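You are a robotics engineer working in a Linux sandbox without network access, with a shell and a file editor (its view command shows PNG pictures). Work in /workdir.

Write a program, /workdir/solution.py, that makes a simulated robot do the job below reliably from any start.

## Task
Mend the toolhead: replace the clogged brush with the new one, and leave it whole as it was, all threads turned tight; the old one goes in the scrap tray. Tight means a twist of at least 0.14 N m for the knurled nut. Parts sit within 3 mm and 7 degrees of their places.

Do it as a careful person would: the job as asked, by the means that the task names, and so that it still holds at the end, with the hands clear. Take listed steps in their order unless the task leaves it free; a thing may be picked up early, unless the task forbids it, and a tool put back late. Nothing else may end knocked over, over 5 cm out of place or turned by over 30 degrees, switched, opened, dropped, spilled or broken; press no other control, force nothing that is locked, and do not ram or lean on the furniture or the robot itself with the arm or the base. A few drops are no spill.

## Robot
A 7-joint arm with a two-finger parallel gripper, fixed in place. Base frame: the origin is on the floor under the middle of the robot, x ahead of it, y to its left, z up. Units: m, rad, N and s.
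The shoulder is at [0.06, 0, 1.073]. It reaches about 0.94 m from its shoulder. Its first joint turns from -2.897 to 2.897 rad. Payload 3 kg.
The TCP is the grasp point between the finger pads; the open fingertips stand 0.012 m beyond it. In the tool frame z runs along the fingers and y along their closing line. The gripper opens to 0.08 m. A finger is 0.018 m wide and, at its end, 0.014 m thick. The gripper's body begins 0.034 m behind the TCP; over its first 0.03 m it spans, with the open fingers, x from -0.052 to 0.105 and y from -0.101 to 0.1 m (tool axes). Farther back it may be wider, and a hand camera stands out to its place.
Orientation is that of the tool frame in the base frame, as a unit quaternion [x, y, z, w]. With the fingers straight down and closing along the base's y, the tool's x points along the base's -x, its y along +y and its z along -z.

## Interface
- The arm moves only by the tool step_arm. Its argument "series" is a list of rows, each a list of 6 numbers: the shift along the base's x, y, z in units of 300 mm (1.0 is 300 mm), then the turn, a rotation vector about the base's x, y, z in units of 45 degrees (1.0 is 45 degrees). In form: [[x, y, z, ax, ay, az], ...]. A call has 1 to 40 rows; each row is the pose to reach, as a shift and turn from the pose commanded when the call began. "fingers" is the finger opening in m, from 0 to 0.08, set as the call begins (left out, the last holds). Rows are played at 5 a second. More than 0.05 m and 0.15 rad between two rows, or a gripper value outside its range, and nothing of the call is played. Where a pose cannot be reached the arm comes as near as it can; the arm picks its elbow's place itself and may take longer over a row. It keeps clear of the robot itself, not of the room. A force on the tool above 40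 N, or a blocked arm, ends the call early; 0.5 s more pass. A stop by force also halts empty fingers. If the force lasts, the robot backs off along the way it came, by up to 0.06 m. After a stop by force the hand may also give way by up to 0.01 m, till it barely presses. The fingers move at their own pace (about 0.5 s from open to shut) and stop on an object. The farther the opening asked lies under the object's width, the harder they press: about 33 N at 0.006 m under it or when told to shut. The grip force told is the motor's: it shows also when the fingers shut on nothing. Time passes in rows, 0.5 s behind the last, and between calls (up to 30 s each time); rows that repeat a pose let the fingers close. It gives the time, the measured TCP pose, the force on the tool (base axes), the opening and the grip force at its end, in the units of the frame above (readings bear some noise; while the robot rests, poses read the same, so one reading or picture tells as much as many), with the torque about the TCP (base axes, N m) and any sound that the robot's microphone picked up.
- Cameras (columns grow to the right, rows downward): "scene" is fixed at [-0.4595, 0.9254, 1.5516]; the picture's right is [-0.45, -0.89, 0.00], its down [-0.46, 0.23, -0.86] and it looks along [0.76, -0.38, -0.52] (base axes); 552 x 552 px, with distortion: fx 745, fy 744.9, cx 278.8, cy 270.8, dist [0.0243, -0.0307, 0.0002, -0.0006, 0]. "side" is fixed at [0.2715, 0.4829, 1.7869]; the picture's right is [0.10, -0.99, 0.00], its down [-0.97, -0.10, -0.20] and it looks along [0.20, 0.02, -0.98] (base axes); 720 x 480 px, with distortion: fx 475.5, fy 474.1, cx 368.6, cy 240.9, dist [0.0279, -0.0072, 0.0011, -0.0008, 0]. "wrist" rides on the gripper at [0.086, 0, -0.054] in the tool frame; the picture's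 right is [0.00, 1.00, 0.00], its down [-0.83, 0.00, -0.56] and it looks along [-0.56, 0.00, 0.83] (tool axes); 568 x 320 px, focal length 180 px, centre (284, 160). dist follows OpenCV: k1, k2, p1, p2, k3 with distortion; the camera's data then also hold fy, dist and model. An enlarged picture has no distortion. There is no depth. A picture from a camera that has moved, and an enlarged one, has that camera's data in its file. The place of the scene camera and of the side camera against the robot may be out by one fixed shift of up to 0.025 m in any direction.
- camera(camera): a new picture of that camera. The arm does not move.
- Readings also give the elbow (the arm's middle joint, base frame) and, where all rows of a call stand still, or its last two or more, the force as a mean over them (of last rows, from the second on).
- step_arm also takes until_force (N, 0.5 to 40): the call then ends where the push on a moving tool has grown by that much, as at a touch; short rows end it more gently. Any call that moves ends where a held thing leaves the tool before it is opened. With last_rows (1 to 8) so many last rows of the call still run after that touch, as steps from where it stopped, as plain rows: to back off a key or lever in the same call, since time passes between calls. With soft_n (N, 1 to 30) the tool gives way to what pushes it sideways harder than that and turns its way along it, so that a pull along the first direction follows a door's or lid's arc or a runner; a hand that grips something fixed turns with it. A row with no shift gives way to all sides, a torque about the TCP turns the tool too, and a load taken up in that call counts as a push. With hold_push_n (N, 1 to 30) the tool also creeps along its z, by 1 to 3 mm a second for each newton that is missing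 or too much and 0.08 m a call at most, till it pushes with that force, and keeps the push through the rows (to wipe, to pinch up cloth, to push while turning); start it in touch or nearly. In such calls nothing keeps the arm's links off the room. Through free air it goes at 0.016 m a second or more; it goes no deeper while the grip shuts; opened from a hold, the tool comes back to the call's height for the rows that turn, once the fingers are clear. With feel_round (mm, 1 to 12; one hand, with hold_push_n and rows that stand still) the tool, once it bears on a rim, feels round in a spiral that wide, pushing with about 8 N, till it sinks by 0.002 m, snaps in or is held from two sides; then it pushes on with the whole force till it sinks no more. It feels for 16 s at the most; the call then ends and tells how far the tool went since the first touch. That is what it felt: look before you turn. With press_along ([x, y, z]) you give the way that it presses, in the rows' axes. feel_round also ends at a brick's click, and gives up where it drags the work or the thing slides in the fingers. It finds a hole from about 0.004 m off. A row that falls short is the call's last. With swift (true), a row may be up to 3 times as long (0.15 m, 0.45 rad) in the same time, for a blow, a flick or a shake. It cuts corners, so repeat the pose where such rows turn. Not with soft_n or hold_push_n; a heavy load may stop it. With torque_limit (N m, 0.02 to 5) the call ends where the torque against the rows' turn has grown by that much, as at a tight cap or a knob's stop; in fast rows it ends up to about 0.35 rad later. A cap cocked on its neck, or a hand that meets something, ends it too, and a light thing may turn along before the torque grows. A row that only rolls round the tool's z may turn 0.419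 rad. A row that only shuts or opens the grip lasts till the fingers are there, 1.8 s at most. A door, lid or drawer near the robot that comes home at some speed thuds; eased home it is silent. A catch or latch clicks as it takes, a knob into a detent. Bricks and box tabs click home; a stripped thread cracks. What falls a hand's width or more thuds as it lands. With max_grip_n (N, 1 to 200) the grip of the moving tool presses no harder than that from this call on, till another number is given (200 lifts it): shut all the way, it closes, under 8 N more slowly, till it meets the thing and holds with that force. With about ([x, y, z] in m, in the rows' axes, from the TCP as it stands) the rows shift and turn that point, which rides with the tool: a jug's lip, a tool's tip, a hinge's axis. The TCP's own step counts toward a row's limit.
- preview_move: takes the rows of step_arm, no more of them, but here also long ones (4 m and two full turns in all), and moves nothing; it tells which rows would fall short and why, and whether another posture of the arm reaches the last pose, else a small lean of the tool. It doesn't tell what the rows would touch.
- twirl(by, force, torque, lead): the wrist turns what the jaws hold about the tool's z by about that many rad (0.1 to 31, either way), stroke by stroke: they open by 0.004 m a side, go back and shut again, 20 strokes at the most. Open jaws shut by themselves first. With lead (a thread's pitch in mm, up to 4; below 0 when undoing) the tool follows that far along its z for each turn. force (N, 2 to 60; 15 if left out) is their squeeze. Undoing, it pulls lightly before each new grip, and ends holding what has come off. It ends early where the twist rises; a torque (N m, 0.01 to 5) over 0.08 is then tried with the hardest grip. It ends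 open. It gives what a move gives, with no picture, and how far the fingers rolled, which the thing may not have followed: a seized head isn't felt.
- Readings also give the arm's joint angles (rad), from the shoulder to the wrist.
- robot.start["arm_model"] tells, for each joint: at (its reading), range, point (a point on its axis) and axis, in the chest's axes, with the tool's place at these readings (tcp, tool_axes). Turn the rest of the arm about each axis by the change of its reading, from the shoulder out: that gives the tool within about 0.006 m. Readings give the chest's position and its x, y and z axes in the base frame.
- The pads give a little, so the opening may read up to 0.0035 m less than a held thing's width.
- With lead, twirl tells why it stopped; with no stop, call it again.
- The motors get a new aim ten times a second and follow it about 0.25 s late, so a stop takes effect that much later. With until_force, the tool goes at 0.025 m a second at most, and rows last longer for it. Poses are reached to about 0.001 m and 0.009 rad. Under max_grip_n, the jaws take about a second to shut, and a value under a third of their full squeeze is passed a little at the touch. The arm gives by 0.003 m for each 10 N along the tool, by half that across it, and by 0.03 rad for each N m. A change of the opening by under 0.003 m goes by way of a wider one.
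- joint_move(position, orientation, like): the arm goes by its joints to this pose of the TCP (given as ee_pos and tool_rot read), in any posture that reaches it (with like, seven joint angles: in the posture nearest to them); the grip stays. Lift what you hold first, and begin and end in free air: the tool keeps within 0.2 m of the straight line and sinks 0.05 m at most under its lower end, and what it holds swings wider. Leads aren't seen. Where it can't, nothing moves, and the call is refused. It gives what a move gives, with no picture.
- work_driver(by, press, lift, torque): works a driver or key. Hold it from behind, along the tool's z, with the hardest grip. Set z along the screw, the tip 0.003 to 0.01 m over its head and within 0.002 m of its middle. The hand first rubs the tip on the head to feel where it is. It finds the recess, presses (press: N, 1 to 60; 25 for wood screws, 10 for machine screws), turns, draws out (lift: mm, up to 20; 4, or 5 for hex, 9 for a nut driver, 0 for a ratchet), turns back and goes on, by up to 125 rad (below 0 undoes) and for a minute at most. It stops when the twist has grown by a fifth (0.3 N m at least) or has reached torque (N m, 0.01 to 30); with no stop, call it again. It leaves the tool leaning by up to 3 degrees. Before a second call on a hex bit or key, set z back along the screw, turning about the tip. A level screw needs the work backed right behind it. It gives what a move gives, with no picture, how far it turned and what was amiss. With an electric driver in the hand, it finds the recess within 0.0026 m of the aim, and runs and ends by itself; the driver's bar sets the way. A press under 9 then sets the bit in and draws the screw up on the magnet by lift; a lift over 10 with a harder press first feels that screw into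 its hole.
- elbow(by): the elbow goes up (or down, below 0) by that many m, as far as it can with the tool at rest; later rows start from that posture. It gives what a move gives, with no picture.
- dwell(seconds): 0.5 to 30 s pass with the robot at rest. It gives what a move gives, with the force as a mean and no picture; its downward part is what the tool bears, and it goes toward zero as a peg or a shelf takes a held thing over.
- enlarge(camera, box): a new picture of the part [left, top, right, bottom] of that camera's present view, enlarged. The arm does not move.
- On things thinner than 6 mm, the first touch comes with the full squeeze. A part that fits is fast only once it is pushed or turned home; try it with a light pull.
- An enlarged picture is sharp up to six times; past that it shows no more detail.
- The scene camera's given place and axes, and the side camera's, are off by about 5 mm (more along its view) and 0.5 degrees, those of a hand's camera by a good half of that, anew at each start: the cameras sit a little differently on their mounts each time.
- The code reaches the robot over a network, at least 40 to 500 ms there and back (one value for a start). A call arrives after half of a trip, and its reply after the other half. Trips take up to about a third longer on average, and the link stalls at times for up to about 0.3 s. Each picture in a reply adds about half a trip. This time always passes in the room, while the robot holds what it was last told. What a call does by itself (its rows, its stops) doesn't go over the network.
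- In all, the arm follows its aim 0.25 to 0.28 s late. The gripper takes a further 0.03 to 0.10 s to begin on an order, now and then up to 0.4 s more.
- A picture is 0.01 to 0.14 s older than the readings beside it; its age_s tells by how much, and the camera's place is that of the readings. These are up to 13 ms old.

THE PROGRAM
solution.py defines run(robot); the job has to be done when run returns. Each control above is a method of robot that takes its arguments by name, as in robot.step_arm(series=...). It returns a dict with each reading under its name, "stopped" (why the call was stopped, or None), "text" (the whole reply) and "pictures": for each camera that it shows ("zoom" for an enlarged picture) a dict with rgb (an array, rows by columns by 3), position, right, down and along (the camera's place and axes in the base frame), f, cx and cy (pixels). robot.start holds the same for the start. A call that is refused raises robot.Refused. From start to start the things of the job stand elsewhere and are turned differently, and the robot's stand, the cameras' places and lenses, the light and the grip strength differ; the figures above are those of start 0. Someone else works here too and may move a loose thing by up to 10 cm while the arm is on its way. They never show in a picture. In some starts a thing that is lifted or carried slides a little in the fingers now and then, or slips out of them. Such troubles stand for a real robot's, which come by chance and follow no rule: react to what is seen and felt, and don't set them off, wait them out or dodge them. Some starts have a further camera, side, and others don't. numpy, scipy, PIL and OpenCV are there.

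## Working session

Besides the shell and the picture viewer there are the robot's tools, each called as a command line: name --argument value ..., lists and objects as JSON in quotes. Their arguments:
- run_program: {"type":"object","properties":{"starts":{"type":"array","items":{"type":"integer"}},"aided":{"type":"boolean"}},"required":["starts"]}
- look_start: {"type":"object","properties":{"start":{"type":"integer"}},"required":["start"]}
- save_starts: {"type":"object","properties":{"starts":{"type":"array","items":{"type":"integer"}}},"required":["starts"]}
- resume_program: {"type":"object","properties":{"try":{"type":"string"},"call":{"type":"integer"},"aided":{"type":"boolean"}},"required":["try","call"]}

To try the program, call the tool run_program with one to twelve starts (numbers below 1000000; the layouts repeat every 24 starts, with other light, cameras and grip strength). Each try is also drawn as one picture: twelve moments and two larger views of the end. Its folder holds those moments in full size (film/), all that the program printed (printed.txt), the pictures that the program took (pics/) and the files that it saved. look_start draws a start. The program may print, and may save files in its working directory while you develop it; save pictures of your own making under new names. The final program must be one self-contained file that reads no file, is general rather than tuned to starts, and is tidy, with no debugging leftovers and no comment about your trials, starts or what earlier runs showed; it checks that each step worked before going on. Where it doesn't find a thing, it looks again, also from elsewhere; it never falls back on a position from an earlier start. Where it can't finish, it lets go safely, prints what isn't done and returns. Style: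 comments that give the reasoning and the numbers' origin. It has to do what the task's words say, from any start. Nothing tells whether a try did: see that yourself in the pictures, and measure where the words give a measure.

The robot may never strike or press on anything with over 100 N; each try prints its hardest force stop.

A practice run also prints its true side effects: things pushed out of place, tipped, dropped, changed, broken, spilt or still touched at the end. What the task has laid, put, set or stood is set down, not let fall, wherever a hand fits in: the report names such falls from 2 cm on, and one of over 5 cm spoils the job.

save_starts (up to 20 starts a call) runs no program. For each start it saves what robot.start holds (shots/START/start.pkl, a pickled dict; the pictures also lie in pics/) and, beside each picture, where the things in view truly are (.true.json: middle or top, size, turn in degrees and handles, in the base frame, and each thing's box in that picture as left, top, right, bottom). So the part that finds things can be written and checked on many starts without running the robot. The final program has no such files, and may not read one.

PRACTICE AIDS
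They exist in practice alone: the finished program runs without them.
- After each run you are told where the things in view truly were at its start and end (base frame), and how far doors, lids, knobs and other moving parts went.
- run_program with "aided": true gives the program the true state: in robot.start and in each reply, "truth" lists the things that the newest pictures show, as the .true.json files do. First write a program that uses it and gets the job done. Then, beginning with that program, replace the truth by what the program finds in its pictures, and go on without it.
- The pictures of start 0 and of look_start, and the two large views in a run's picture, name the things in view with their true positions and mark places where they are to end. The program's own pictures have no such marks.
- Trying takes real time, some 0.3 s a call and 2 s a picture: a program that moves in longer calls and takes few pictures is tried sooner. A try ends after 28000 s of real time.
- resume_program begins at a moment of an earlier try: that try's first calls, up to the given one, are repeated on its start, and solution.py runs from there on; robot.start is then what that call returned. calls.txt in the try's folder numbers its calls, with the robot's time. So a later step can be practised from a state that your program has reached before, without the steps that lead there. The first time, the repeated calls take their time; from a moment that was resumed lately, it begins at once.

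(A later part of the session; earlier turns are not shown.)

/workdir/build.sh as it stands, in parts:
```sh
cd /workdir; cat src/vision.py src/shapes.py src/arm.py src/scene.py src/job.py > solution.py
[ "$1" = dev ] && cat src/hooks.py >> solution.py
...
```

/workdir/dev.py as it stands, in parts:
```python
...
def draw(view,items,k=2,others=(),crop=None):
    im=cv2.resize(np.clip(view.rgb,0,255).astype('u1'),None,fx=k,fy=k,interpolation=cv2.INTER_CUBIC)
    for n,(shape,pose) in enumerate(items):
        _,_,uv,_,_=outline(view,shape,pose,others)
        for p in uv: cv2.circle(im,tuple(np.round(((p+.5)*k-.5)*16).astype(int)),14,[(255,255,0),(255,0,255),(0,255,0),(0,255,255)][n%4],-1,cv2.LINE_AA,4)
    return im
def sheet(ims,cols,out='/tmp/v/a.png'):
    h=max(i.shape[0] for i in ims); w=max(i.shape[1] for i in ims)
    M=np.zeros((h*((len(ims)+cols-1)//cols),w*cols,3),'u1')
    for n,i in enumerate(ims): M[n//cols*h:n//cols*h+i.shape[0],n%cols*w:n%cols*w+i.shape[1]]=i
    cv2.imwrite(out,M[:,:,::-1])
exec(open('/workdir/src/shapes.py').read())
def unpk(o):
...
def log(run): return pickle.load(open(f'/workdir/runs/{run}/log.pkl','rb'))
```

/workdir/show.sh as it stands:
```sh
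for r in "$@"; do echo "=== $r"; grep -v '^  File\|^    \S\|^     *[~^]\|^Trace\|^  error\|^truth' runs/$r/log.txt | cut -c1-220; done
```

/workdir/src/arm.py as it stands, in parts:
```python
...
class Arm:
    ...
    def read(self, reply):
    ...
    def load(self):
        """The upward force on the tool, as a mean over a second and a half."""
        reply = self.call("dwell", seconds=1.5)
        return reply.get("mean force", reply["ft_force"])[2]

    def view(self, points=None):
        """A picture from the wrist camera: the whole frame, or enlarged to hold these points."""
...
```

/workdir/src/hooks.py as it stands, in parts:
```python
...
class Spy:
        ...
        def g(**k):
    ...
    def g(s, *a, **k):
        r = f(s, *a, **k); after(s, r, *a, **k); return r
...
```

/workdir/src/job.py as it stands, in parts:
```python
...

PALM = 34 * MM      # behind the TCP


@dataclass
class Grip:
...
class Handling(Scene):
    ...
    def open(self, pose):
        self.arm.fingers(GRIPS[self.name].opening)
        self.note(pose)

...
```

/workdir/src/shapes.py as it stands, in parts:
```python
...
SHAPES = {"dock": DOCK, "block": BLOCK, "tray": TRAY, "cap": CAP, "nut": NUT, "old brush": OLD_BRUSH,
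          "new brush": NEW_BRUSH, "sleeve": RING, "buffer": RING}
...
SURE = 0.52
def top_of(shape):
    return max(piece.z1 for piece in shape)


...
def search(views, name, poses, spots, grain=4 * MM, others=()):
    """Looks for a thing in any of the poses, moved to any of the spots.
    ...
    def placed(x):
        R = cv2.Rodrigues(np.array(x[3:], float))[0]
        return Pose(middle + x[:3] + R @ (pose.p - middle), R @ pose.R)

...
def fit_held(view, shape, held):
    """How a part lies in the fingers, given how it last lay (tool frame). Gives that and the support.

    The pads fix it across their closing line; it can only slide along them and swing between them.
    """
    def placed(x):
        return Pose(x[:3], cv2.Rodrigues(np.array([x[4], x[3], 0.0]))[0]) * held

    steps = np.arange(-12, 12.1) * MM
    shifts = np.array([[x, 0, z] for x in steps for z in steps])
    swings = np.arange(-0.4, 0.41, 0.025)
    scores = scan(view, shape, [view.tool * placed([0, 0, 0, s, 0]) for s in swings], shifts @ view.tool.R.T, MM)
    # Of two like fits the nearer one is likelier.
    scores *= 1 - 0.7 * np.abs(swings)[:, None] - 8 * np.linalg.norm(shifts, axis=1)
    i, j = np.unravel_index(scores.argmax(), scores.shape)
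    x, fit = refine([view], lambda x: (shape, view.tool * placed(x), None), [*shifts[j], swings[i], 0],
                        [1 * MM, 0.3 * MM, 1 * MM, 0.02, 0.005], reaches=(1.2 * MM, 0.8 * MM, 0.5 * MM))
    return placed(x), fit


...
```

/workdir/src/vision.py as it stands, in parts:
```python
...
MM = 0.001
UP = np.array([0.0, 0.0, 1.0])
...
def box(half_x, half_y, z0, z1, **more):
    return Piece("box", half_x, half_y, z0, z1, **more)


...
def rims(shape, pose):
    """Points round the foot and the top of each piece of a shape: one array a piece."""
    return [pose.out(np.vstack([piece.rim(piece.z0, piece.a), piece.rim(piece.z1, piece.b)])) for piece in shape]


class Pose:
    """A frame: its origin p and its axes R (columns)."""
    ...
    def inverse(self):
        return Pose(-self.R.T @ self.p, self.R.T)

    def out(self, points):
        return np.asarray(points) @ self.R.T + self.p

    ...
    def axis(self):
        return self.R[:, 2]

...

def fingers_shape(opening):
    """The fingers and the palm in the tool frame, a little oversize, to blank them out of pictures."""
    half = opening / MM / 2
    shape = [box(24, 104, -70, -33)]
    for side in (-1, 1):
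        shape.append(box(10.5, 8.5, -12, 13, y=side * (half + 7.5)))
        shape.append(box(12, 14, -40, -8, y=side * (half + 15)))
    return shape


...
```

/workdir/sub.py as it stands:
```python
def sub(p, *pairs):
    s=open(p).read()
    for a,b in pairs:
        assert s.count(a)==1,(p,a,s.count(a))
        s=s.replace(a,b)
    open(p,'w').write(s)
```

```bash
cd /workdir && cat > /tmp/w1.py <<'E'
import re,glob,numpy as np
R={}
for d in sorted(glob.glob('runs/02[4-9]_*')):
    try: L=open(d+'/log.txt').read().split('\n')
    except: continue
    if d.endswith('028_start31'): continue
    step=''
    for i,l in enumerate(L):
        if l.startswith('=='): step=l.split(' call')[0][3:]
        m=re.search(r'dwell p=\[(.*?)\] w=([\d.]+).*F=\[(.*?)\]',l)
        if m and float(m[2])>.003:
            F=np.array(eval(m[3])); R.setdefault(step,[]).append((F[2],np.hypot(*F[:2]),d[5:]))
for s,v in R.items():
    v.sort(); free=[x for x in v if x[0]>-1.3]; hv=[x for x in v if x[0]<=-1.3]
    print(s,len(v))
    if free: print('  light: Fz',np.percentile([x[0] for x in free],[0,10,50,100]).round(2),'lat',np.sort([x[1] for x in free])[-8:].round(1), 'norm', np.sort([np.hypot(*x[:2]) for x in free])[-8:].round(1))
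    if hv: print('  heavy: Fz',np.percentile([x[0] for x in hv],[0,10,50,90,100]).round(2),'lat',np.percentile([x[1] for x in hv],[50,90,100]).round(1),'norm',np.sort([np.hypot(*x[:2]) for x in hv])[:5].round(1))
E
python /tmp/w1.py; bash show.sh 029_start73 | sed -n 1,45p
```

```text
cap_off 31
  light: Fz [-0.68 -0.62 -0.46  0.1 ] lat [0.2 0.3 0.4 0.5 0.5 0.9 1.  1.6] norm [0.6 0.6 0.6 0.6 0.7 1.  1.2 1.7]
nut_off 137
  light: Fz [-1.14 -0.63 -0.46 -0.1 ] lat [0.2 0.2 0.3 0.4 0.4 0.5 2.2 2.4] norm [0.6 0.6 0.6 0.6 0.6 0.7 2.5 2.7]
  heavy: Fz [-2.94 -2.47 -2.19 -1.96 -1.38] lat [0.4 1.4 2.6] norm [1.8 1.9 1.9 2.  2. ]
cap_on 22
  light: Fz [-0.55 -0.53 -0.46 -0.36] lat [0.1 0.1] norm [0.4 0.6]
  heavy: Fz [-3.19 -2.88 -2.59 -2.28 -2.2 ] lat [0.4 1.7 2.7] norm [2.3 2.4 2.5 2.5 2.5]
 86
  light: Fz [-0.56 -0.48 -0.01  0.2 ] lat [0.3 0.3 0.3 0.3 0.3 0.3 0.3 0.3] norm [0.5 0.5 0.5 0.5 0.6 0.6 0.6 0.6]
  heavy: Fz [-2.68 -2.52 -2.16 -1.92 -1.57] lat [0.6 1.5 2.3] norm [2.  2.  2.1 2.1 2.1]
take buffer 1
  light: Fz [0.78 0.78 0.78 0.78] lat [0.1] norm [0.8]
park nut 1
  heavy: Fz [-1.91 -1.91 -1.91 -1.91 -1.91] lat [0.2 0.2 0.2] norm [1.9]
=== 029_start73
key 73 [('cap_off', 1)]
== look_round call 0 t 0 real 0 cpu 1 
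== cap_off call 20 t 49 real 98 cpu 17 
  #22 at [0.4731 0.6154 0.8722] yaw 231 (rel 175) tilt 0 slack 0.062
  #23 measure cap ok sup 0.75  d=[-0.2 -0.8  0. ] err [-1.2 -0.5 -0.3] tilt 0/0
  #33 shut ['cap'] w 0.0434 [ 0.0005 -0.      0.0781]
   #34 step_arm p=[0.4733, 0.6137, 0.878] w=0.0434/27.2 F=[-1.1, -0.3, 0.2]  {'heard': 'pop'}
   #35 dwell p=[0.4733, 0.6137, 0.878] w=0.0434/27.4 F=[-0.08, 0.16, -0.59]  
   #40 INJECTED DROP at [0.4736, 0.6133, 0.9831]
Trouble: a part slipped from the fingers
   #43 dwell p=[0.4737, 0.6131, 0.9826] w=0.0001/20.9 F=[0.09, -0.06, 0.13]  
   #45 elbow [0.2126, 0.2153, 1.2606] [0.925, 0.702, 0.075, 1.264, -0.051, 1.185, -2.777] None
   #45 elbow p=[0.4739, 0.613, 0.9827] w=0.0701/0.1 F=[0.4, 0.3, 0.0]  {'out of reach, approached as far as the arm can': 'row 1'}
== find cap call 45 t 91 real 146 cpu 19 lost ['cap']
  #51 on_posts cap [([0.473, 0.615, 0.851], 'err [-0.9  0.4  0.6] tilt 0/0')]
  #55 locate cap ok sup 0.82  d=[-0.5  2.  -3.8] err [-0.9  0.1 -3.7] tilt 180/0
== nut_off call 55 t 115 real 167 cpu 21 
  #57 at [0.4731 0.6154 0.8632] yaw -29 (rel -85) tilt 0 slack 0.062
  #58 measure nut ok sup 0.80  d=[ 0.8 -0.1  0. ] err [-0.2  0.2  0.2] tilt 0/0
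   #63 step_arm p=[0.4729, 0.616, 0.8702] w=0.0501/0.1 F=[0.3, -1.0, 2.3] stopped in row 1: TOUCH 
   #64 step_arm p=[0.4723, 0.6156, 0.8705] w=0.0501/0.1 F=[0.0, 0.2, 1.5] stopped in row 1: TOUCH {'heard': 'snap'}
Trouble: the hand met something on its way down
   #69 elbow [0.2038, 0.2335, 1.2478] [1.079, 0.75, -0.136, 1.309, 0.103, 1.089, 1.433] None
   #69 elbow p=[0.4726, 0.6158, 0.9358] w=0.0647/0.0 F=[0.3, -0.2, -0.1]  {'out of reach, approached as far as the arm can': 'row 1'}
== nut_off call 69 t 137 real 189 cpu 22 
  #70 at [0.4731 0.6154 0.8632] yaw -29 (rel -85) tilt 0 slack 0.062
  #71 measure nut ok sup 0.81  d=[-0.3 -0.2  0. ] err [-0.4  0.1  0.2] tilt 0/0
   #78 step_arm p=[0.4735, 0.6154, 0.8701] w=0.0497/0.0 F=[0.2, 0.0, 0.7] stopped in row 1: TOUCH 
   #79 step_arm p=[0.4738, 0.6157, 0.8701] w=0.0497/0.1 F=[-0.4, -0.3, 0.5] stopped in row 1: TOUCH 
Trouble: the hand met something on its way down
   #84 elbow [0.1998, 0.237, 1.2469] [1.07, 0.752, -0.129, 1.307, 0.098, 1.089, 1.435] None
   #84 elbow p=[0.4733, 0.6156, 0.9349] w=0.0651/0.0 F=[-1.0, 0.3, 1.0]  {'out of reach, approached as far as the arm can': 'row 1'}
== nut_off call 84 t 157 real 208 cpu 23 
  #85 at [0.4731 0.6154 0.8632] yaw -29 (rel -85) tilt 0 slack 0.062
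  #86 measure nut ok sup 0.80  d=[0.  0.1 0. ] err [-0.4  0.1  0.2] tilt 0/0
   #91 step_arm p=[0.4731, 0.6157, 0.8703] w=0.0498/0.0 F=[0.0, 0.2, 0.4] stopped in row 1: TOUCH 
   #92 step_arm p=[0.4732, 0.6159, 0.8703] w=0.0498/0.1 F=[-0.2, 0.1, 1.8] stopped in row 1: TOUCH 
Trouble: the hand met something on its way down
   #97 elbow [0.2027, 0.2352, 1.2508] [1.066, 0.75, -0.122, 1.311, 0.093, 1.087, 1.447] None
   #97 elbow p=[0.4729, 0.6153, 0.9351] w=0.0649/0.0 F=[-0.4, 1.2, 0.3]  {'out of reach, approached as far as the arm can': 'row 1'}
== nut_off call 97 t 175 real 228 cpu 24 
  #99 at [0.4731 0.6154 0.8632] yaw -29 (rel -85) tilt 0 slack 0.062
  #100 measure nut ok sup 0.81  d=[0.2 0.1 0. ] err [-0.2  0.2  0.3] tilt 0/0
   #105 step_arm p=[0.4735, 0.616, 0.8702] w=0.0498/0.1 F=[0.0, -0.1, 0.1] stopped in row 1: TOUCH 
```

```bash
cd /workdir && bash show.sh 029_start52 | awk '/== rings_on/{f=1} f' | grep -v 'elbow\|TOUCH' | head -70; bash show.sh 029_start53 | awk '/== into_tray/{f=1} f' | head -24
```

```text
== rings_on call 161 t 331 real 522 cpu 31 
   #162 INJECTED DROP at [0.5227, 0.5848, 0.939]
Trouble: a part slipped from the fingers
   #165 dwell p=[0.5224, 0.5858, 0.9387] w=0.0000/22.4 F=[-0.26, 0.15, -0.22]  
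== find sleeve call 168 t 340 real 531 cpu 31 lost ['buffer', 'sleeve']
  #173 on_posts sleeve []
  #173 on_floor sleeve r=0.200 []
  #178 glance moved=True {'tray': 'err [-8.8  2.6 -0.9] tilt 0/0'}
  #178 on_posts sleeve []
  #178 on_floor sleeve r=0.420 [([0.383, 0.826, 0.75], 'err [-2.2  0.9 -0.6] tilt 90/90')]
  #183 on_floor sleeve r=0.012 [([0.385, 0.826, 0.75], 'err [-0.2  0.9 -0.6] tilt 90/90')]
  #183 locate sleeve ok sup 0.83 [0.49] d=[-142.9  237.5 -188.6] err [-0.1  1.3 -1.4] tilt 87/90
== find buffer call 183 t 380 real 566 cpu 41 lost ['buffer']
  #185 glance moved=False {'tray': 'err [-8.8  2.6 -0.9] tilt 0/0'}
  #188 glance moved=False {'tray': 'err [-8.8  2.6 -0.9] tilt 0/0'}
  #188 on_posts buffer [([0.375, 0.82, 0.749], 'err [-140.4  240.3   -0. ] tilt 87/15')]
  #193 locate buffer NO sup 0.73 [0.] d=[-143.4  236.8 -176.1] err [-130.6  245.7    1.2] tilt 86/15
  #193 on_floor buffer r=0.200 [([0.513, 0.581, 0.746], 'err [-2.2  0.9 -3.2] tilt 0/15'), ([0.723, 0.506, 0.754], 'err [207.8 -74.1   5.4] tilt 90/15')]
  #198 on_floor buffer r=0.012 [([0.515, 0.581, 0.746], 'err [-0.2  0.9 -3.2] tilt 0/15')]
  #198 locate buffer ok sup 0.90 [0.94] d=[  -6.6   -3.8 -184.5] err [ 0.3  1.1 -1.9] tilt 13/15
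== take old brush call 198 t 418 real 597 cpu 47 
  #201 glance moved=False {'tray': 'err [-8.8  2.6 -0.9] tilt 0/0'}
  #201 at [0.5802 0.5805 0.8599] yaw 73 (rel 25) tilt -45 slack 0.123
  #202 measure old brush ok sup 0.83  d=[-0.2 -1.   0. ] err [ 1.  -0.4 -0.6] tilt 0/0
  #217 shut ['old brush'] w 0.0074 [0.0623 0.     0.0641]
== into_tray call 224 t 451 real 625 cpu 48 
  #225 held old brush sup 0.84 dfoot=[-0.3  0.1 -0. ] swing 0.001 side -0.002 err [ 0.8  0.3 -1.7] tilt 0/0
  #229 glance moved=False {'tray': 'err [-8.8  2.6 -0.9] tilt 0/0'}
  #229 at [0.7408 0.4429 0.7614] yaw 167 (rel 134) tilt 36 slack 0.042
  #230 measure tray ok sup 0.79  d=[ 7.1 -1.9  0. ] err [-1.7  0.7 -0.9] tilt 0/0
  #231 held old brush sup 0.89 dfoot=[ 0.9 -0.1 -0.9] swing -0.012 side -0.002 err [ 0.6  0.5 -0.1] tilt 81/80
  #249 measure old brush ok sup 0.79  d=[-4.5  0.   0. ] err [-0.3 -0.5  1.3] tilt 96/96
== take new brush call 249 t 492 real 671 cpu 52 
     best cost 1.7 [0.5802 0.5805 0.8689 1.2766 0.    ]
  #251 at [0.4523 0.6113 0.8429] yaw 132 (rel 75) tilt 17 slack 0.057
  #252 measure new brush ok sup 0.94  d=[ 1.1 -0.8  0. ] err [ 0.4  0.5 -0.6] tilt 0/0
  #261 shut ['new brush'] w 0.0064 [-0.0286  0.      0.0952]
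== brush_in call 269 t 523 real 701 cpu 55 
  #271 at [0.5797 0.5801 0.8693] yaw 223 (rel 175) tilt 17 slack 0.080
  #272 measure dock ok sup 0.99  d=[-0.1  0.2 -0. ] err [ 0.1  1.8 -0.1] tilt 0/0
  #273 held new brush sup 0.77 dfoot=[ 0.3  0.1 -0.7] swing -0.002 side 0.000 err [ 0.8  1.5 -0.2] tilt 0/0
  #280 held new brush sup 0.79 dfoot=[-0.7  0.  -0.1] swing 0.005 side 0.001 err [-0.1  0.2 -0.7] tilt 0/0
  #292 lowered new brush off [-1.5  0.   0.4]
  #295 measure new brush ok sup 0.92  d=[-0.9  0.6 -0. ] err [ 0.2  0.4 -0.6] tilt 0/0
== take buffer call 295 t 554 real 741 cpu 59 
     best cost 8.2 [0.5145 0.5801 0.7564 2.7388 0.7   ]
     best cost 8.8 [0.5145 0.5801 0.7555 3.6115 0.3   ]
     best cost 9.0 [0.5145 0.5801 0.7534 3.9605 0.    ]
     best cost 1.7 [0.5801 0.5808 0.8399 3.8949 0.    ]
  #298 at [0.5145 0.5801 0.7564] yaw 157 (rel 105) tilt 40 slack 0.069
  #299 measure buffer ok sup 0.96 [0.98] d=[-0.3 -0.6  0. ] err [ 0.   0.5 -1.9] tilt 13/15
Trouble: the hand met something on its way down
== take buffer call 320 t 591 real 775 cpu 63 
     best cost 8.3 [0.5141 0.5795 0.7564 3.6113 0.7   ]
     best cost 8.6 [0.5141 0.5795 0.7555 2.3895 0.3   ]
     best cost 8.7 [0.5141 0.5795 0.7534 0.1206 0.    ]
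     best cost 1.7 [0.5801 0.5808 0.8399 2.3241 0.    ]
  #322 at [0.5141 0.5795 0.7564] yaw 207 (rel 155) tilt 40 slack 0.134
  #323 measure buffer ok sup 0.94 [0.99] d=[0.2 0.3 0. ] err [ 0.2  0.8 -1.9] tilt 13/15
Trouble: the hand met something on its way down
== take buffer call 344 t 624 real 802 cpu 66 
     best cost 9.5 [ 0.5143  0.5797  0.7564 -0.752   0.7   ]
     best cost 8.6 [0.5143 0.5797 0.7555 2.3896 0.3   ]
     best cost 8.9 [0.5143 0.5797 0.7534 0.1207 0.    ]
     best cost 1.7 [0.5801 0.5808 0.8399 3.8949 0.    ]
  #349 at [0.5143 0.5797 0.7564] yaw -43 (rel -95) tilt 40 slack 0.049
  #350 measure buffer ok sup 0.97 [0.99] d=[-0.3  0.5  0. ] err [-0.1  1.2 -1.9] tilt 13/15
Trouble: the hand met something on its way down
== take buffer call 369 t 666 real 838 cpu 70 
     best cost 11.5 [0.514  0.5802 0.7564 2.7394 0.7   ]
== into_tray call 212 t 390 real 593 cpu 29 
  #213 held old brush sup 0.88 dfoot=[-0.3  0.2 -0. ] swing -0.010 side -0.002 err [ 0.7 -1.5 -0.7] tilt 1/0
   #214 INJECTED DROP at [0.5625, 0.5129, 1.014]
Trouble: a part slipped from the fingers
   #217 dwell p=[0.5625, 0.513, 1.0141] w=0.0000/20.2 F=[0.29, 0.21, 0.05]  
   #219 elbow [0.1974, 0.1899, 1.3014] [1.098, 0.555, -0.438, 1.518, 0.525, 1.049, -1.346] None
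   #219 elbow p=[0.5626, 0.5134, 1.0133] w=0.0299/0.1 F=[-0.1, -0.6, -0.1]  {'out of reach, approached as far as the arm can': 'row 1'}
== find old brush call 219 t 400 real 603 cpu 30 lost ['old brush']
  #224 glance moved=True {'tray': 'err [-19.5   7.8  -1. ] tilt 0/0'}
  #224 on_posts old brush []
  #224 on_floor old brush r=0.200 [([0.674, 0.55, 0.756], 'err [-1.4 -8.1  8.4] tilt 105/96'), ([0.614, 0.61, 0.756], 'err [-61.4  51.9   8.4] tilt 105/96')]
  #229 on_floor old brush r=0.012 [([0.676, 0.556, 0.749], 'err [ 0.6 -2.1  1.2] tilt 96/96')]
  #229 locate old brush ok sup 0.85  d=[ 155.    55.1 -183.3] err [ 1.5 -0.7 -0.4] tilt 95/96
== take old brush call 229 t 424 real 629 cpu 39 
Trouble: the place is out of reach
   #231 elbow [0.2619, 0.2346, 1.1724] [0.922, 1.005, -0.232, 0.876, 0.204, 1.283, 1.011] None
   #231 elbow p=[0.6057, 0.5692, 0.9344] w=0.0450/0.1 F=[-0.4, -0.1, 0.2]  {'out of reach, approached as far as the arm can': 'row 1'}
== take old brush call 231 t 430 real 633 cpu 39 
Trouble: the place is out of reach
   #233 elbow [0.2619, 0.2346, 1.1724] [0.922, 1.005, -0.232, 0.876, 0.206, 1.283, 1.011] None
   #233 elbow p=[0.6057, 0.5692, 0.9343] w=0.0600/0.0 F=[0.3, -0.4, 0.3]  {'out of reach, approached as far as the arm can': 'row 1'}
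== take old brush call 233 t 432 real 635 cpu 39 
Trouble: the place is out of reach
   #235 elbow [0.2619, 0.2346, 1.1724] [0.922, 1.005, -0.232, 0.876, 0.206, 1.281, 1.011] None
```

```bash
cd /workdir && bash show.sh 029_start59 | awk '/== cap_on/{f=1} f' | cut -c1-170 | head -50; for s in 51 52; do grep -B4 -A1 'left the tool' runs/029_start$s/log.txt | cut -c1-170; done; grep '^==' runs/029_start51/log.txt | cut -c1-60 | tr '\n' ';'; bash show.sh 029_start52 | awk '/== take buffer call 295/{f=1} f' | grep TOUCH | head -8| cut -c1-130
```

```text
== cap_on call 435 t 813 real 1070 cpu 60 
  #437 at [0.5441 0.5441 0.8713] yaw -7 (rel -55) tilt -0 slack 0.075
  #438 measure dock ok sup 1.00  d=[0.1 0.1 0. ] err [ 0.2  0.2 -0.4] tilt 0/0
  #439 held cap sup 0.61 dfoot=[ 2.2  0.1 -4.7] swing -0.065 side -0.003 err [-0.9  0.2  4.3] tilt 4/0
  #442 held cap sup 0.66 dfoot=[-1.4  0.3  2.2] swing 0.013 side -0.007 err [ 0.3 -0.2  1.7] tilt 1/4
   #458 step_arm p=[0.5402, 0.5438, 0.8801] w=0.0425/29.6 F=[0.1, 0.1, 0.3] stopped in row 1: TOUCH 
   #459 step_arm p=[0.5402, 0.5441, 0.8796] w=0.0425/30.1 F=[-0.7, -0.1, -1.1] stopped in row 1: TOUCH 
  #461 held cap sup 0.64 dfoot=[0.5 0.  0.6] swing -0.000 side -0.007 err [-0.7 -0.6  0.7] tilt 0/3
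   #464 step_arm p=[0.5437, 0.5441, 0.8801] w=0.0425/29.9 F=[-0.9, 0.1, 0.5] stopped in row 1: TOUCH 
   #465 step_arm p=[0.5436, 0.5441, 0.8801] w=0.0425/29.8 F=[-0.5, -0.8, 0.2] stopped in row 1: TOUCH 
  #467 held cap sup 0.72 dfoot=[ 0.   0.  -0.6] swing 0.008 side -0.005 err [-0.6 -0.4  1.7] tilt 0/2
   #470 step_arm p=[0.5429, 0.5451, 0.88] w=0.0425/29.3 F=[-0.6, 1.0, 0.6] stopped in row 1: TOUCH 
   #471 step_arm p=[0.5427, 0.5452, 0.8796] w=0.0425/29.5 F=[-1.5, -0.9, -0.1] stopped in row 1: TOUCH 
  #473 held cap sup 0.62 dfoot=[ 0.8 -0.1  0.3] swing -0.027 side -0.007 err [-0.2  0.   1.2] tilt 2/2
   #476 step_arm p=[0.54, 0.5453, 0.8733] w=0.0425/29.4 F=[-0.5, 0.6, 1.6] stopped in row 1: TOUCH 
   #477 step_arm p=[0.5399, 0.5453, 0.8733] w=0.0425/29.7 F=[0.7, 0.5, 0.9] stopped in row 1: TOUCH 
  #479 held cap sup 0.67 dfoot=[-0.4 -0.1  0.5] swing 0.003 side -0.006 err [0.6 0.  0.7] tilt 1/3
   #483 step_arm p=[0.5401, 0.5434, 0.8734] w=0.0425/29.4 F=[-1.1, 2.9, 0.0] stopped in row 1: TOUCH 
   #484 step_arm p=[0.5406, 0.543, 0.8737] w=0.0425/30.0 F=[0.1, 3.0, -0.3] stopped in row 1: TOUCH 
  #486 held cap sup 0.63 dfoot=[1.4 0.2 0.1] swing -0.008 side -0.006 err [ 0.1 -0.6  1.2] tilt 0/2
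Trouble: the cap does not go down
   #488 dwell p=[0.541, 0.5418, 0.8841] w=0.0425/29.8 F=[-0.03, 0.12, -0.36]  
   #493 elbow [0.2302, 0.1779, 1.2903] [0.796, 0.59, 0.084, 1.419, -0.124, 1.094, 1.038] None
   #493 elbow p=[0.541, 0.5409, 1.0001] w=0.0424/29.1 F=[-1.1, 0.1, -0.2]  {'out of reach, approached as far as the arm can': 'row 1'}
== cap_on call 493 t 874 real 1197 cpu 67 
  #495 at [0.5421 0.5457 0.8698] yaw -47 (rel -95) tilt -5 slack 0.073
  #496 measure dock ok sup 0.98  d=[-0.  -0.3 -0. ] err [ 0.2 -0.1 -0.4] tilt 0/0
  #497 held cap sup 0.69 dfoot=[-0.2  0.1 -0.7] swing 0.004 side -0.007 err [-0.5 -0.1  1.3] tilt 0/2
   #516 step_arm p=[0.5419, 0.5465, 0.873] w=0.0424/29.2 F=[0.2, 0.7, 1.8] stopped in row 1: TOUCH 
   #517 step_arm p=[0.5417, 0.5465, 0.8719] w=0.0424/29.7 F=[-0.9, 1.4, -1.0] stopped in row 1: TOUCH {'heard': 'snap'}
  #517 lowered cap off [-0.6  1.7  2.8]
   #518 step_arm p=[0.5438, 0.5457, 0.8718] w=0.0424/29.1 F=[1.5, 0.8, 0.4] stopped in row 6: TOUCH 
   #520 dwell p=[0.5422, 0.5459, 0.8763] w=0.0424/29.2 F=[2.02, 1.83, -3.1]  
  #524 measure cap ok sup 0.66  d=[-0.7  1.2 -0. ] err [-0.5  1.2 -1. ] tilt 0/0
== last_look call 524 t 907 real 1261 cpu 69 
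  #527 measure tray ok sup 0.81  d=[0.9 1.2 0. ] err [-0.8  0.2 -1.2] tilt 0/0
  #528 measure old brush ok sup 0.85  d=[-0.6 -1.5  0. ] err [-0.6 -0.7  1. ] tilt 96/96
== end call 528 t 911 real 1268 cpu 70 
The toolhead is mended, and the old brush is in the tray.
real 1270.4832746982574
  #31 shut ['cap'] w 0.0436 [-0.    -0.     0.078]
   #32 step_arm p=[0.4732, 0.4751, 0.8787] w=0.0436/38.2 F=[-0.1, 0.3, -0.7]  {'heard': 'pop'}
   #33 dwell p=[0.4732, 0.4751, 0.8785] w=0.0436/37.9 F=[0.22, -0.05, -0.41]  
== park cap call 39 t 79 real 150 cpu 21 
   #40 step_arm p=[0.714, 0.3695, 1.0022] w=0.0000/29.5 F=[-0.2, 0.2, 0.1] stopped in row 15: the held thing left the tool {'heard': 'thud'}
Trouble: a part slipped from the fingers
== look_round call 0 t 0 real 0 cpu 1 ;== cap_off call 20 t 49 real 110 cpu 19 ;== park cap call 39 t 79 real 150 cpu 21 ;== find cap call 43 t 89 real 160 cpu 22 lost ['cap'];== nut_off call 54 t 115 real 189 cpu 31 ;== park nut call 113 t 279 real 477 cpu 32 ;== take buffer call 129 t 305 real 514 cpu 36 ;== rings_on call 149 t 333 real 541 cpu 38 ;== take old brush call 173 t 365 real 583 cpu 41 ;== into_tray call 196 t 396 real 608 cpu 43 ;== take new brush call 215 t 429 real 647 cpu 46 ;== brush_in call 237 t 464 real 686 cpu 51 ;== take nut call 260 t 491 real 736 cpu 54 ;== nut_on call 283 t 528 real 769 cpu 59 ;== find nut call 289 t 537 real 776 cpu 59 lost ['nut'];== take nut call 299 t 561 real 797 cpu 64 ;== nut_on call 322 t 597 real 836 cpu 68 ;== tighten call 345 t 621 real 868 cpu 71 ;== take cap call 369 t 751 real 1019 cpu 72 ;== lay_handy cap call 394 t 789 real 1050 cpu 74 ;== take cap call 410 t 819 real 1080 cpu 76 ;== cap_on call 436 t 858 real 1112 cpu 79 ;== last_look call 481 t 917 real 1196 cpu 83 ;== end call 486 t 922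 real 1204 cpu 84 ;   #312 step_arm p=[0.5148, 0.5797, 0.7906] w=0.0402/0.0 F=[-0.5, 0.2, 0.4] stopped in row 1: TOUCH 
   #313 step_arm p=[0.5145, 0.5793, 0.7906] w=0.0402/0.1 F=[-0.1, -0.2, 0.6] stopped in row 1: TOUCH 
   #336 step_arm p=[0.5142, 0.5808, 0.7938] w=0.0403/0.1 F=[-0.4, -1.4, 0.2] stopped in row 1: TOUCH 
   #337 step_arm p=[0.5144, 0.5807, 0.7935] w=0.0403/0.2 F=[0.7, 0.6, 0.0] stopped in row 1: TOUCH 
   #361 step_arm p=[0.514, 0.5794, 0.8453] w=0.0403/0.1 F=[-0.3, 0.5, 1.4] stopped in row 1: TOUCH 
   #362 step_arm p=[0.5133, 0.5793, 0.8437] w=0.0403/0.2 F=[-0.6, 0.1, 1.4] stopped in row 1: TOUCH 
   #363 step_arm p=[0.5137, 0.5791, 0.8436] w=0.0403/0.0 F=[-0.9, -0.6, 2.2] stopped in row 1: TOUCH 
   #388 step_arm p=[0.5137, 0.5797, 0.764] w=0.0403/0.1 F=[-0.1, -0.3, 0.6] stopped in row 1: TOUCH 
```

```bash
cd /workdir && for r in 028 029; do echo $r; for d in runs/${r}_*; do [ $d = runs/028_start31 ] && continue; grep 'held cap' $d/log.txt | awk -v d=${d#runs/} '{for(i=1;i<=NF;i++) if($i=="swing") s=$(i+1); if (s>0.02||s<-0.02) print d,$0}' | cut -c1-140; done; cat runs/${r}_*/log.txt | grep -c 'held cap'; done
```

```text
028
028_start24   #47 held cap sup 0.63 dfoot=[-1.2 -0.   2.3] swing 0.025 side 0.012 err [-0.5  0.6  0.6] tilt 2/2
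028_start27   #75 held cap sup 0.30 dfoot=[ 6.2 -0.5 11.1] swing -0.133 side 0.006 err [ 0.5  0.4 17.8] tilt 8/1
028_start35   #43 held cap sup 0.65 dfoot=[ 1.8  0.1 -0.1] swing -0.031 side 0.000 err [-0.5 -0.7 -1.5] tilt 2/0
028_start35   #48 held cap sup 0.78 dfoot=[-1.  -0.  -1.4] swing 0.031 side -0.000 err [ 0.2 -0.7  0.4] tilt 2/2
122
029
029_start51   #395 held cap sup 0.61 dfoot=[0.8 0.4 0.8] swing 0.035 side -0.002 err [-0.9  0.2 -0.6] tilt 88/90
029_start59   #47 held cap sup 0.64 dfoot=[ 2.6  0.3 -4.7] swing -0.067 side -0.003 err [-0.9 -0.   3.4] tilt 4/1
029_start59   #52 held cap sup 0.69 dfoot=[-1.3 -0.2  2.4] swing 0.021 side -0.001 err [-0.4 -0.8  0.9] tilt 1/4
029_start59   #439 held cap sup 0.61 dfoot=[ 2.2  0.1 -4.7] swing -0.065 side -0.003 err [-0.9  0.2  4.3] tilt 4/0
029_start59   #473 held cap sup 0.62 dfoot=[ 0.8 -0.1  0.3] swing -0.027 side -0.007 err [-0.2  0.   1.2] tilt 2/2
34
```

```bash
cd /workdir && cat > /tmp/h2.py <<'E'
import sys; sys.path.insert(0,'/workdir')
from dev import *
ims=[]
for run,nos in (('029_start59',(439,442)),('029_start48',(45,)),):
  for e in log(run):
    if e[0]!='held': continue
    view,shape,held,(P,sup)=unpk(e[2])
    if view.no in nos:
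        ims.append(draw(view,[],1.5)); ims.append(draw(view,[(shape,view.tool*P),(shape,view.tool*held)],1.5))
sheet(ims,2)
E
python /tmp/h2.py
```

```text
(no output)
```

View /tmp/v/a.png

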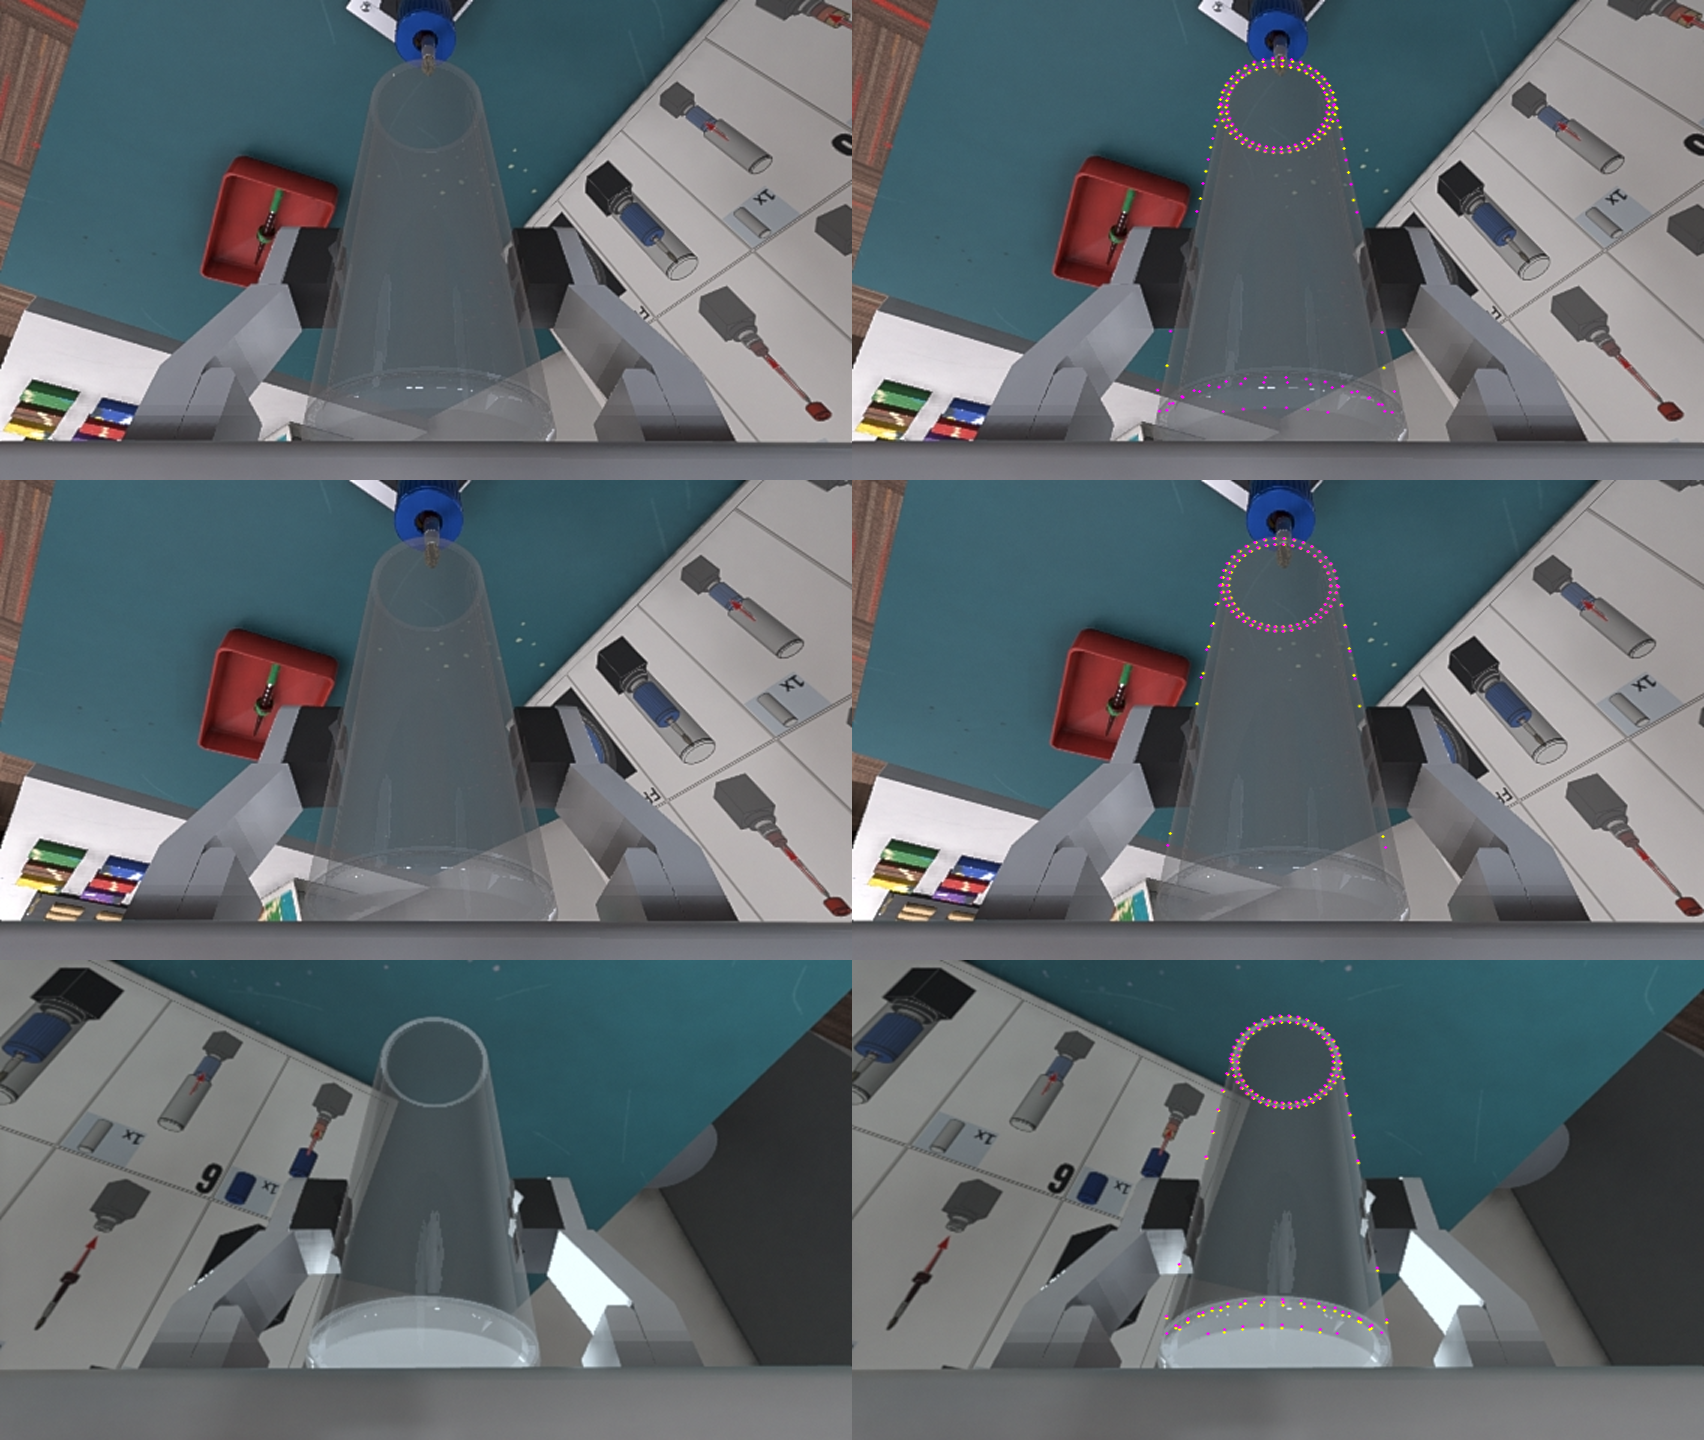

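```bash
cd /workdir && cat > /tmp/h3.py <<'E'
import sys,glob; sys.path.insert(0,'/workdir')
from dev import *
for d in sorted(glob.glob('runs/029_*'))[:12]:
  for e in log(d[5:]):
    if e[0]!='held' or e[1]!='cap': continue
    view,shape,held,(P,sup)=unpk(e[2])
    im=view.image; g=np.abs(np.diff(im,axis=0)).sum(2); g=np.median(g[:,150:420],axis=1); r=230+g[230:].argmax()+.5
    cam=view.tool.inverse()*view.camera
    ray=cam.R@np.r_[(np.array([284,r])-view.centre)/view.f,1]
    print(d[9:],r,'z at x=24,30,35,40:',[round((cam.p[2]+(x-cam.p[0])/ray[0]*ray[2])*1e3,1) for x in (.024,.03,.035,.04)]); break
E
python /tmp/h3.py
```

```text
start48 271.5 z at x=24,30,35,40: [np.float64(-37.7), np.float64(-39.9), np.float64(-41.7), np.float64(-43.5)]
start51 303.5 z at x=24,30,35,40: [np.float64(-36.9), np.float64(-38.7), np.float64(-40.3), np.float64(-41.8)]
start52 314.5 z at x=24,30,35,40: [np.float64(-33.7), np.float64(-35.3), np.float64(-36.6), np.float64(-37.9)]
start53 237.5 z at x=24,30,35,40: [np.float64(-20.3), np.float64(-23.1), np.float64(-25.4), np.float64(-27.7)]
start54 295.5 z at x=24,30,35,40: [np.float64(-37.5), np.float64(-39.3), np.float64(-40.8), np.float64(-42.3)]
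start55 265.5 z at x=24,30,35,40: [np.float64(-28.6), np.float64(-31.0), np.float64(-32.9), np.float64(-34.9)]
start56 309.5 z at x=24,30,35,40: [np.float64(-37.5), np.float64(-39.2), np.float64(-40.6), np.float64(-42.0)]
start57 275.5 z at x=24,30,35,40: [np.float64(-29.8), np.float64(-32.0), np.float64(-33.8), np.float64(-35.6)]
start58 307.5 z at x=24,30,35,40: [np.float64(-38.0), np.float64(-39.6), np.float64(-41.0), np.float64(-42.4)]
start59 293.5 z at x=24,30,35,40: [np.float64(-36.4), np.float64(-38.3), np.float64(-39.8), np.float64(-41.3)]
start74 313.5 z at x=24,30,35,40: [np.float64(-36.8), np.float64(-38.4), np.float64(-39.7), np.float64(-41.1)]
```

```bash
cd /workdir && python - <<'E'
from sub import sub
sub('src/vision.py',('shape = [box(24, 104, -70, -33)]','shape = [box(16, 104, -70, -33.5)]'),
('''

def fingers_shape(opening):''','''PALM = 34 * MM      # behind the TCP


def fingers_shape(opening):'''))
sub('src/job.py',('''PALM = 34 * MM      # behind the TCP


@dataclass''','''@dataclass'''))
sub('src/shapes.py',('''    scores *= 1 - 0.7 * np.abs(swings)[:, None] - 8 * np.linalg.norm(shifts, axis=1)
''','''    scores *= 1 - 0.7 * np.abs(swings)[:, None] - 8 * np.linalg.norm(shifts, axis=1)
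    # And it cannot reach into the palm.
    backs = np.array([np.vstack(rims(shape, placed([0, 0, 0, s, 0])))[:, 2].min() for s in swings])
    scores[backs[:, None] + shifts[:, 2] < -PALM] = -1
'''))
E
cat > /tmp/h4.py <<'E'
import sys,re,glob; sys.path.insert(0,'/workdir')
from dev import *
N={'cap':'storage cap','nut':'knurled nut','old brush':'clogged brush','new brush':'new brush','buffer':'rubber buffer','sleeve':'brass sleeve'}
S={}
for d in sorted(glob.glob('runs/02[89]_*')):
    for e in pickle.load(open(d+'/log.pkl','rb')):
        if e[0]!='held': continue
        view,shape,held,(P,sup)=unpk(e[2]); name=e[1]
        if d.endswith('028_start31') and view.no>420: continue
        T=e[3].get(N[name],{}); t=T.get('centre')
        if t is None: continue
        fits=[fit_held(view,shape,held)]
        if fits[0][1]<SURE: fits+=[fit_held(view,shape,held*Pose(-s*UP)) for s in (.018,.036)]
        Q,f=max(fits,key=lambda f:f[1])
        er=lambda P: (np.linalg.norm((view.tool*P).out([0,0,top_of(SHAPES[name])/2])-t)*1e3, np.degrees(np.arccos(np.clip((view.tool*P).axis[2],-1,1)))-T['tilt'])
        a,b=er(P),er(Q); S.setdefault(name,[]).append((*a,*b,f))
        if max(a[0],b[0])>3 or max(abs(a[1]),abs(b[1]))>2.2: print(d[5:],view.no,name,'old %.2f (%.1f mm %.1f deg)'%(sup,*a),'new %.2f (%.1f mm %.1f deg)'%(f,*b))
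for n,s in S.items(): s=np.abs(s); print(n,len(s),np.median(s,0).round(2),np.percentile(s,95,axis=0).round(2), s[:,4].min().round(2))
E
python /tmp/h4.py
```

```text
028_start24 40 cap old 0.49 (3.0 mm -0.1 deg) new 0.53 (2.8 mm 0.4 deg)
028_start27 44 cap old 0.32 (21.0 mm -1.6 deg) new 0.41 (1.4 mm -0.8 deg)
028_start27 60 cap old 0.22 (22.1 mm -0.5 deg) new 0.50 (0.9 mm -0.5 deg)
028_start27 75 cap old 0.30 (17.8 mm 6.6 deg) new 0.40 (0.6 mm 0.7 deg)
028_start27 191 buffer old 0.95 (1.0 mm 2.6 deg) new 0.95 (1.0 mm 2.6 deg)
028_start29 42 cap old 0.66 (1.1 mm 0.4 deg) new 0.56 (4.7 mm 3.4 deg)
028_start31 155 buffer old 0.92 (2.6 mm 2.6 deg) new 0.92 (2.6 mm 2.6 deg)
028_start31 159 buffer old 0.91 (2.3 mm -2.9 deg) new 0.91 (2.3 mm -2.9 deg)
028_start31 381 cap old 0.35 (30.0 mm 15.0 deg) new 0.69 (1.3 mm -0.6 deg)
028_start31 400 cap old 0.38 (29.5 mm 14.8 deg) new 0.63 (0.9 mm -0.4 deg)
028_start31 406 cap old 0.27 (29.3 mm 14.3 deg) new 0.55 (3.8 mm -0.5 deg)
028_start31 413 cap old 0.34 (30.2 mm 14.3 deg) new 0.58 (2.2 mm 0.2 deg)
028_start31 419 cap old 0.35 (29.8 mm 14.9 deg) new 0.57 (1.8 mm 1.3 deg)
029_start51 153 buffer old 0.95 (0.8 mm 2.4 deg) new 0.95 (0.8 mm 2.4 deg)
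029_start51 395 cap old 0.61 (1.1 mm -2.1 deg) new 0.64 (30.8 mm -11.3 deg)
029_start51 399 cap old 0.64 (1.0 mm -2.1 deg) new 0.51 (23.2 mm -11.3 deg)
029_start52 652 buffer old 0.65 (13.1 mm -13.7 deg) new 0.65 (13.1 mm -13.7 deg)
029_start53 166 buffer old 0.94 (0.9 mm 2.8 deg) new 0.94 (0.9 mm 2.8 deg)
029_start53 170 buffer old 0.92 (1.5 mm -2.6 deg) new 0.92 (1.5 mm -2.6 deg)
029_start56 362 cap old 0.75 (1.1 mm -0.2 deg) new 0.57 (6.7 mm -7.0 deg)
029_start56 365 cap old 0.77 (0.5 mm -0.2 deg) new 0.56 (7.1 mm -8.3 deg)
029_start59 47 cap old 0.64 (3.5 mm 2.9 deg) new 0.62 (1.5 mm 1.6 deg)
029_start59 52 cap old 0.69 (1.2 mm -2.7 deg) new 0.56 (1.2 mm -2.7 deg)
029_start59 439 cap old 0.61 (4.4 mm 3.5 deg) new 0.57 (1.5 mm 2.3 deg)
029_start59 442 cap old 0.66 (1.8 mm -3.0 deg) new 0.51 (1.8 mm -0.7 deg)
029_start59 461 cap old 0.64 (1.1 mm -2.8 deg) new 0.53 (1.1 mm -2.8 deg)
029_start59 479 cap old 0.67 (0.9 mm -2.5 deg) new 0.51 (0.7 mm -2.3 deg)
029_start59 486 cap old 0.63 (1.3 mm -1.5 deg) new 0.41 (3.9 mm -1.1 deg)
029_start59 497 cap old 0.69 (1.4 mm -1.7 deg) new 0.47 (6.5 mm -1.7 deg)
cap 70 [1.1  0.41 1.13 0.43 0.62] [29.44 14.27  6.65  5.35  0.77] 0.4
nut 64 [1.38 0.44 1.38 0.44 0.95] [2.17 0.85 2.17 0.85 0.97] 0.81
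buffer 38 [1.09 1.65 1.09 1.65 0.95] [2.36 2.83 2.36 2.83 0.98] 0.65
old brush 37 [1.58 0.34 1.56 0.33 0.87] [2.65 0.86 2.66 0.87 0.93] 0.79
new brush 34 [1.29 0.3  1.29 0.3  0.76] [2.5  0.73 2.5  0.73 0.85] 0.55
```

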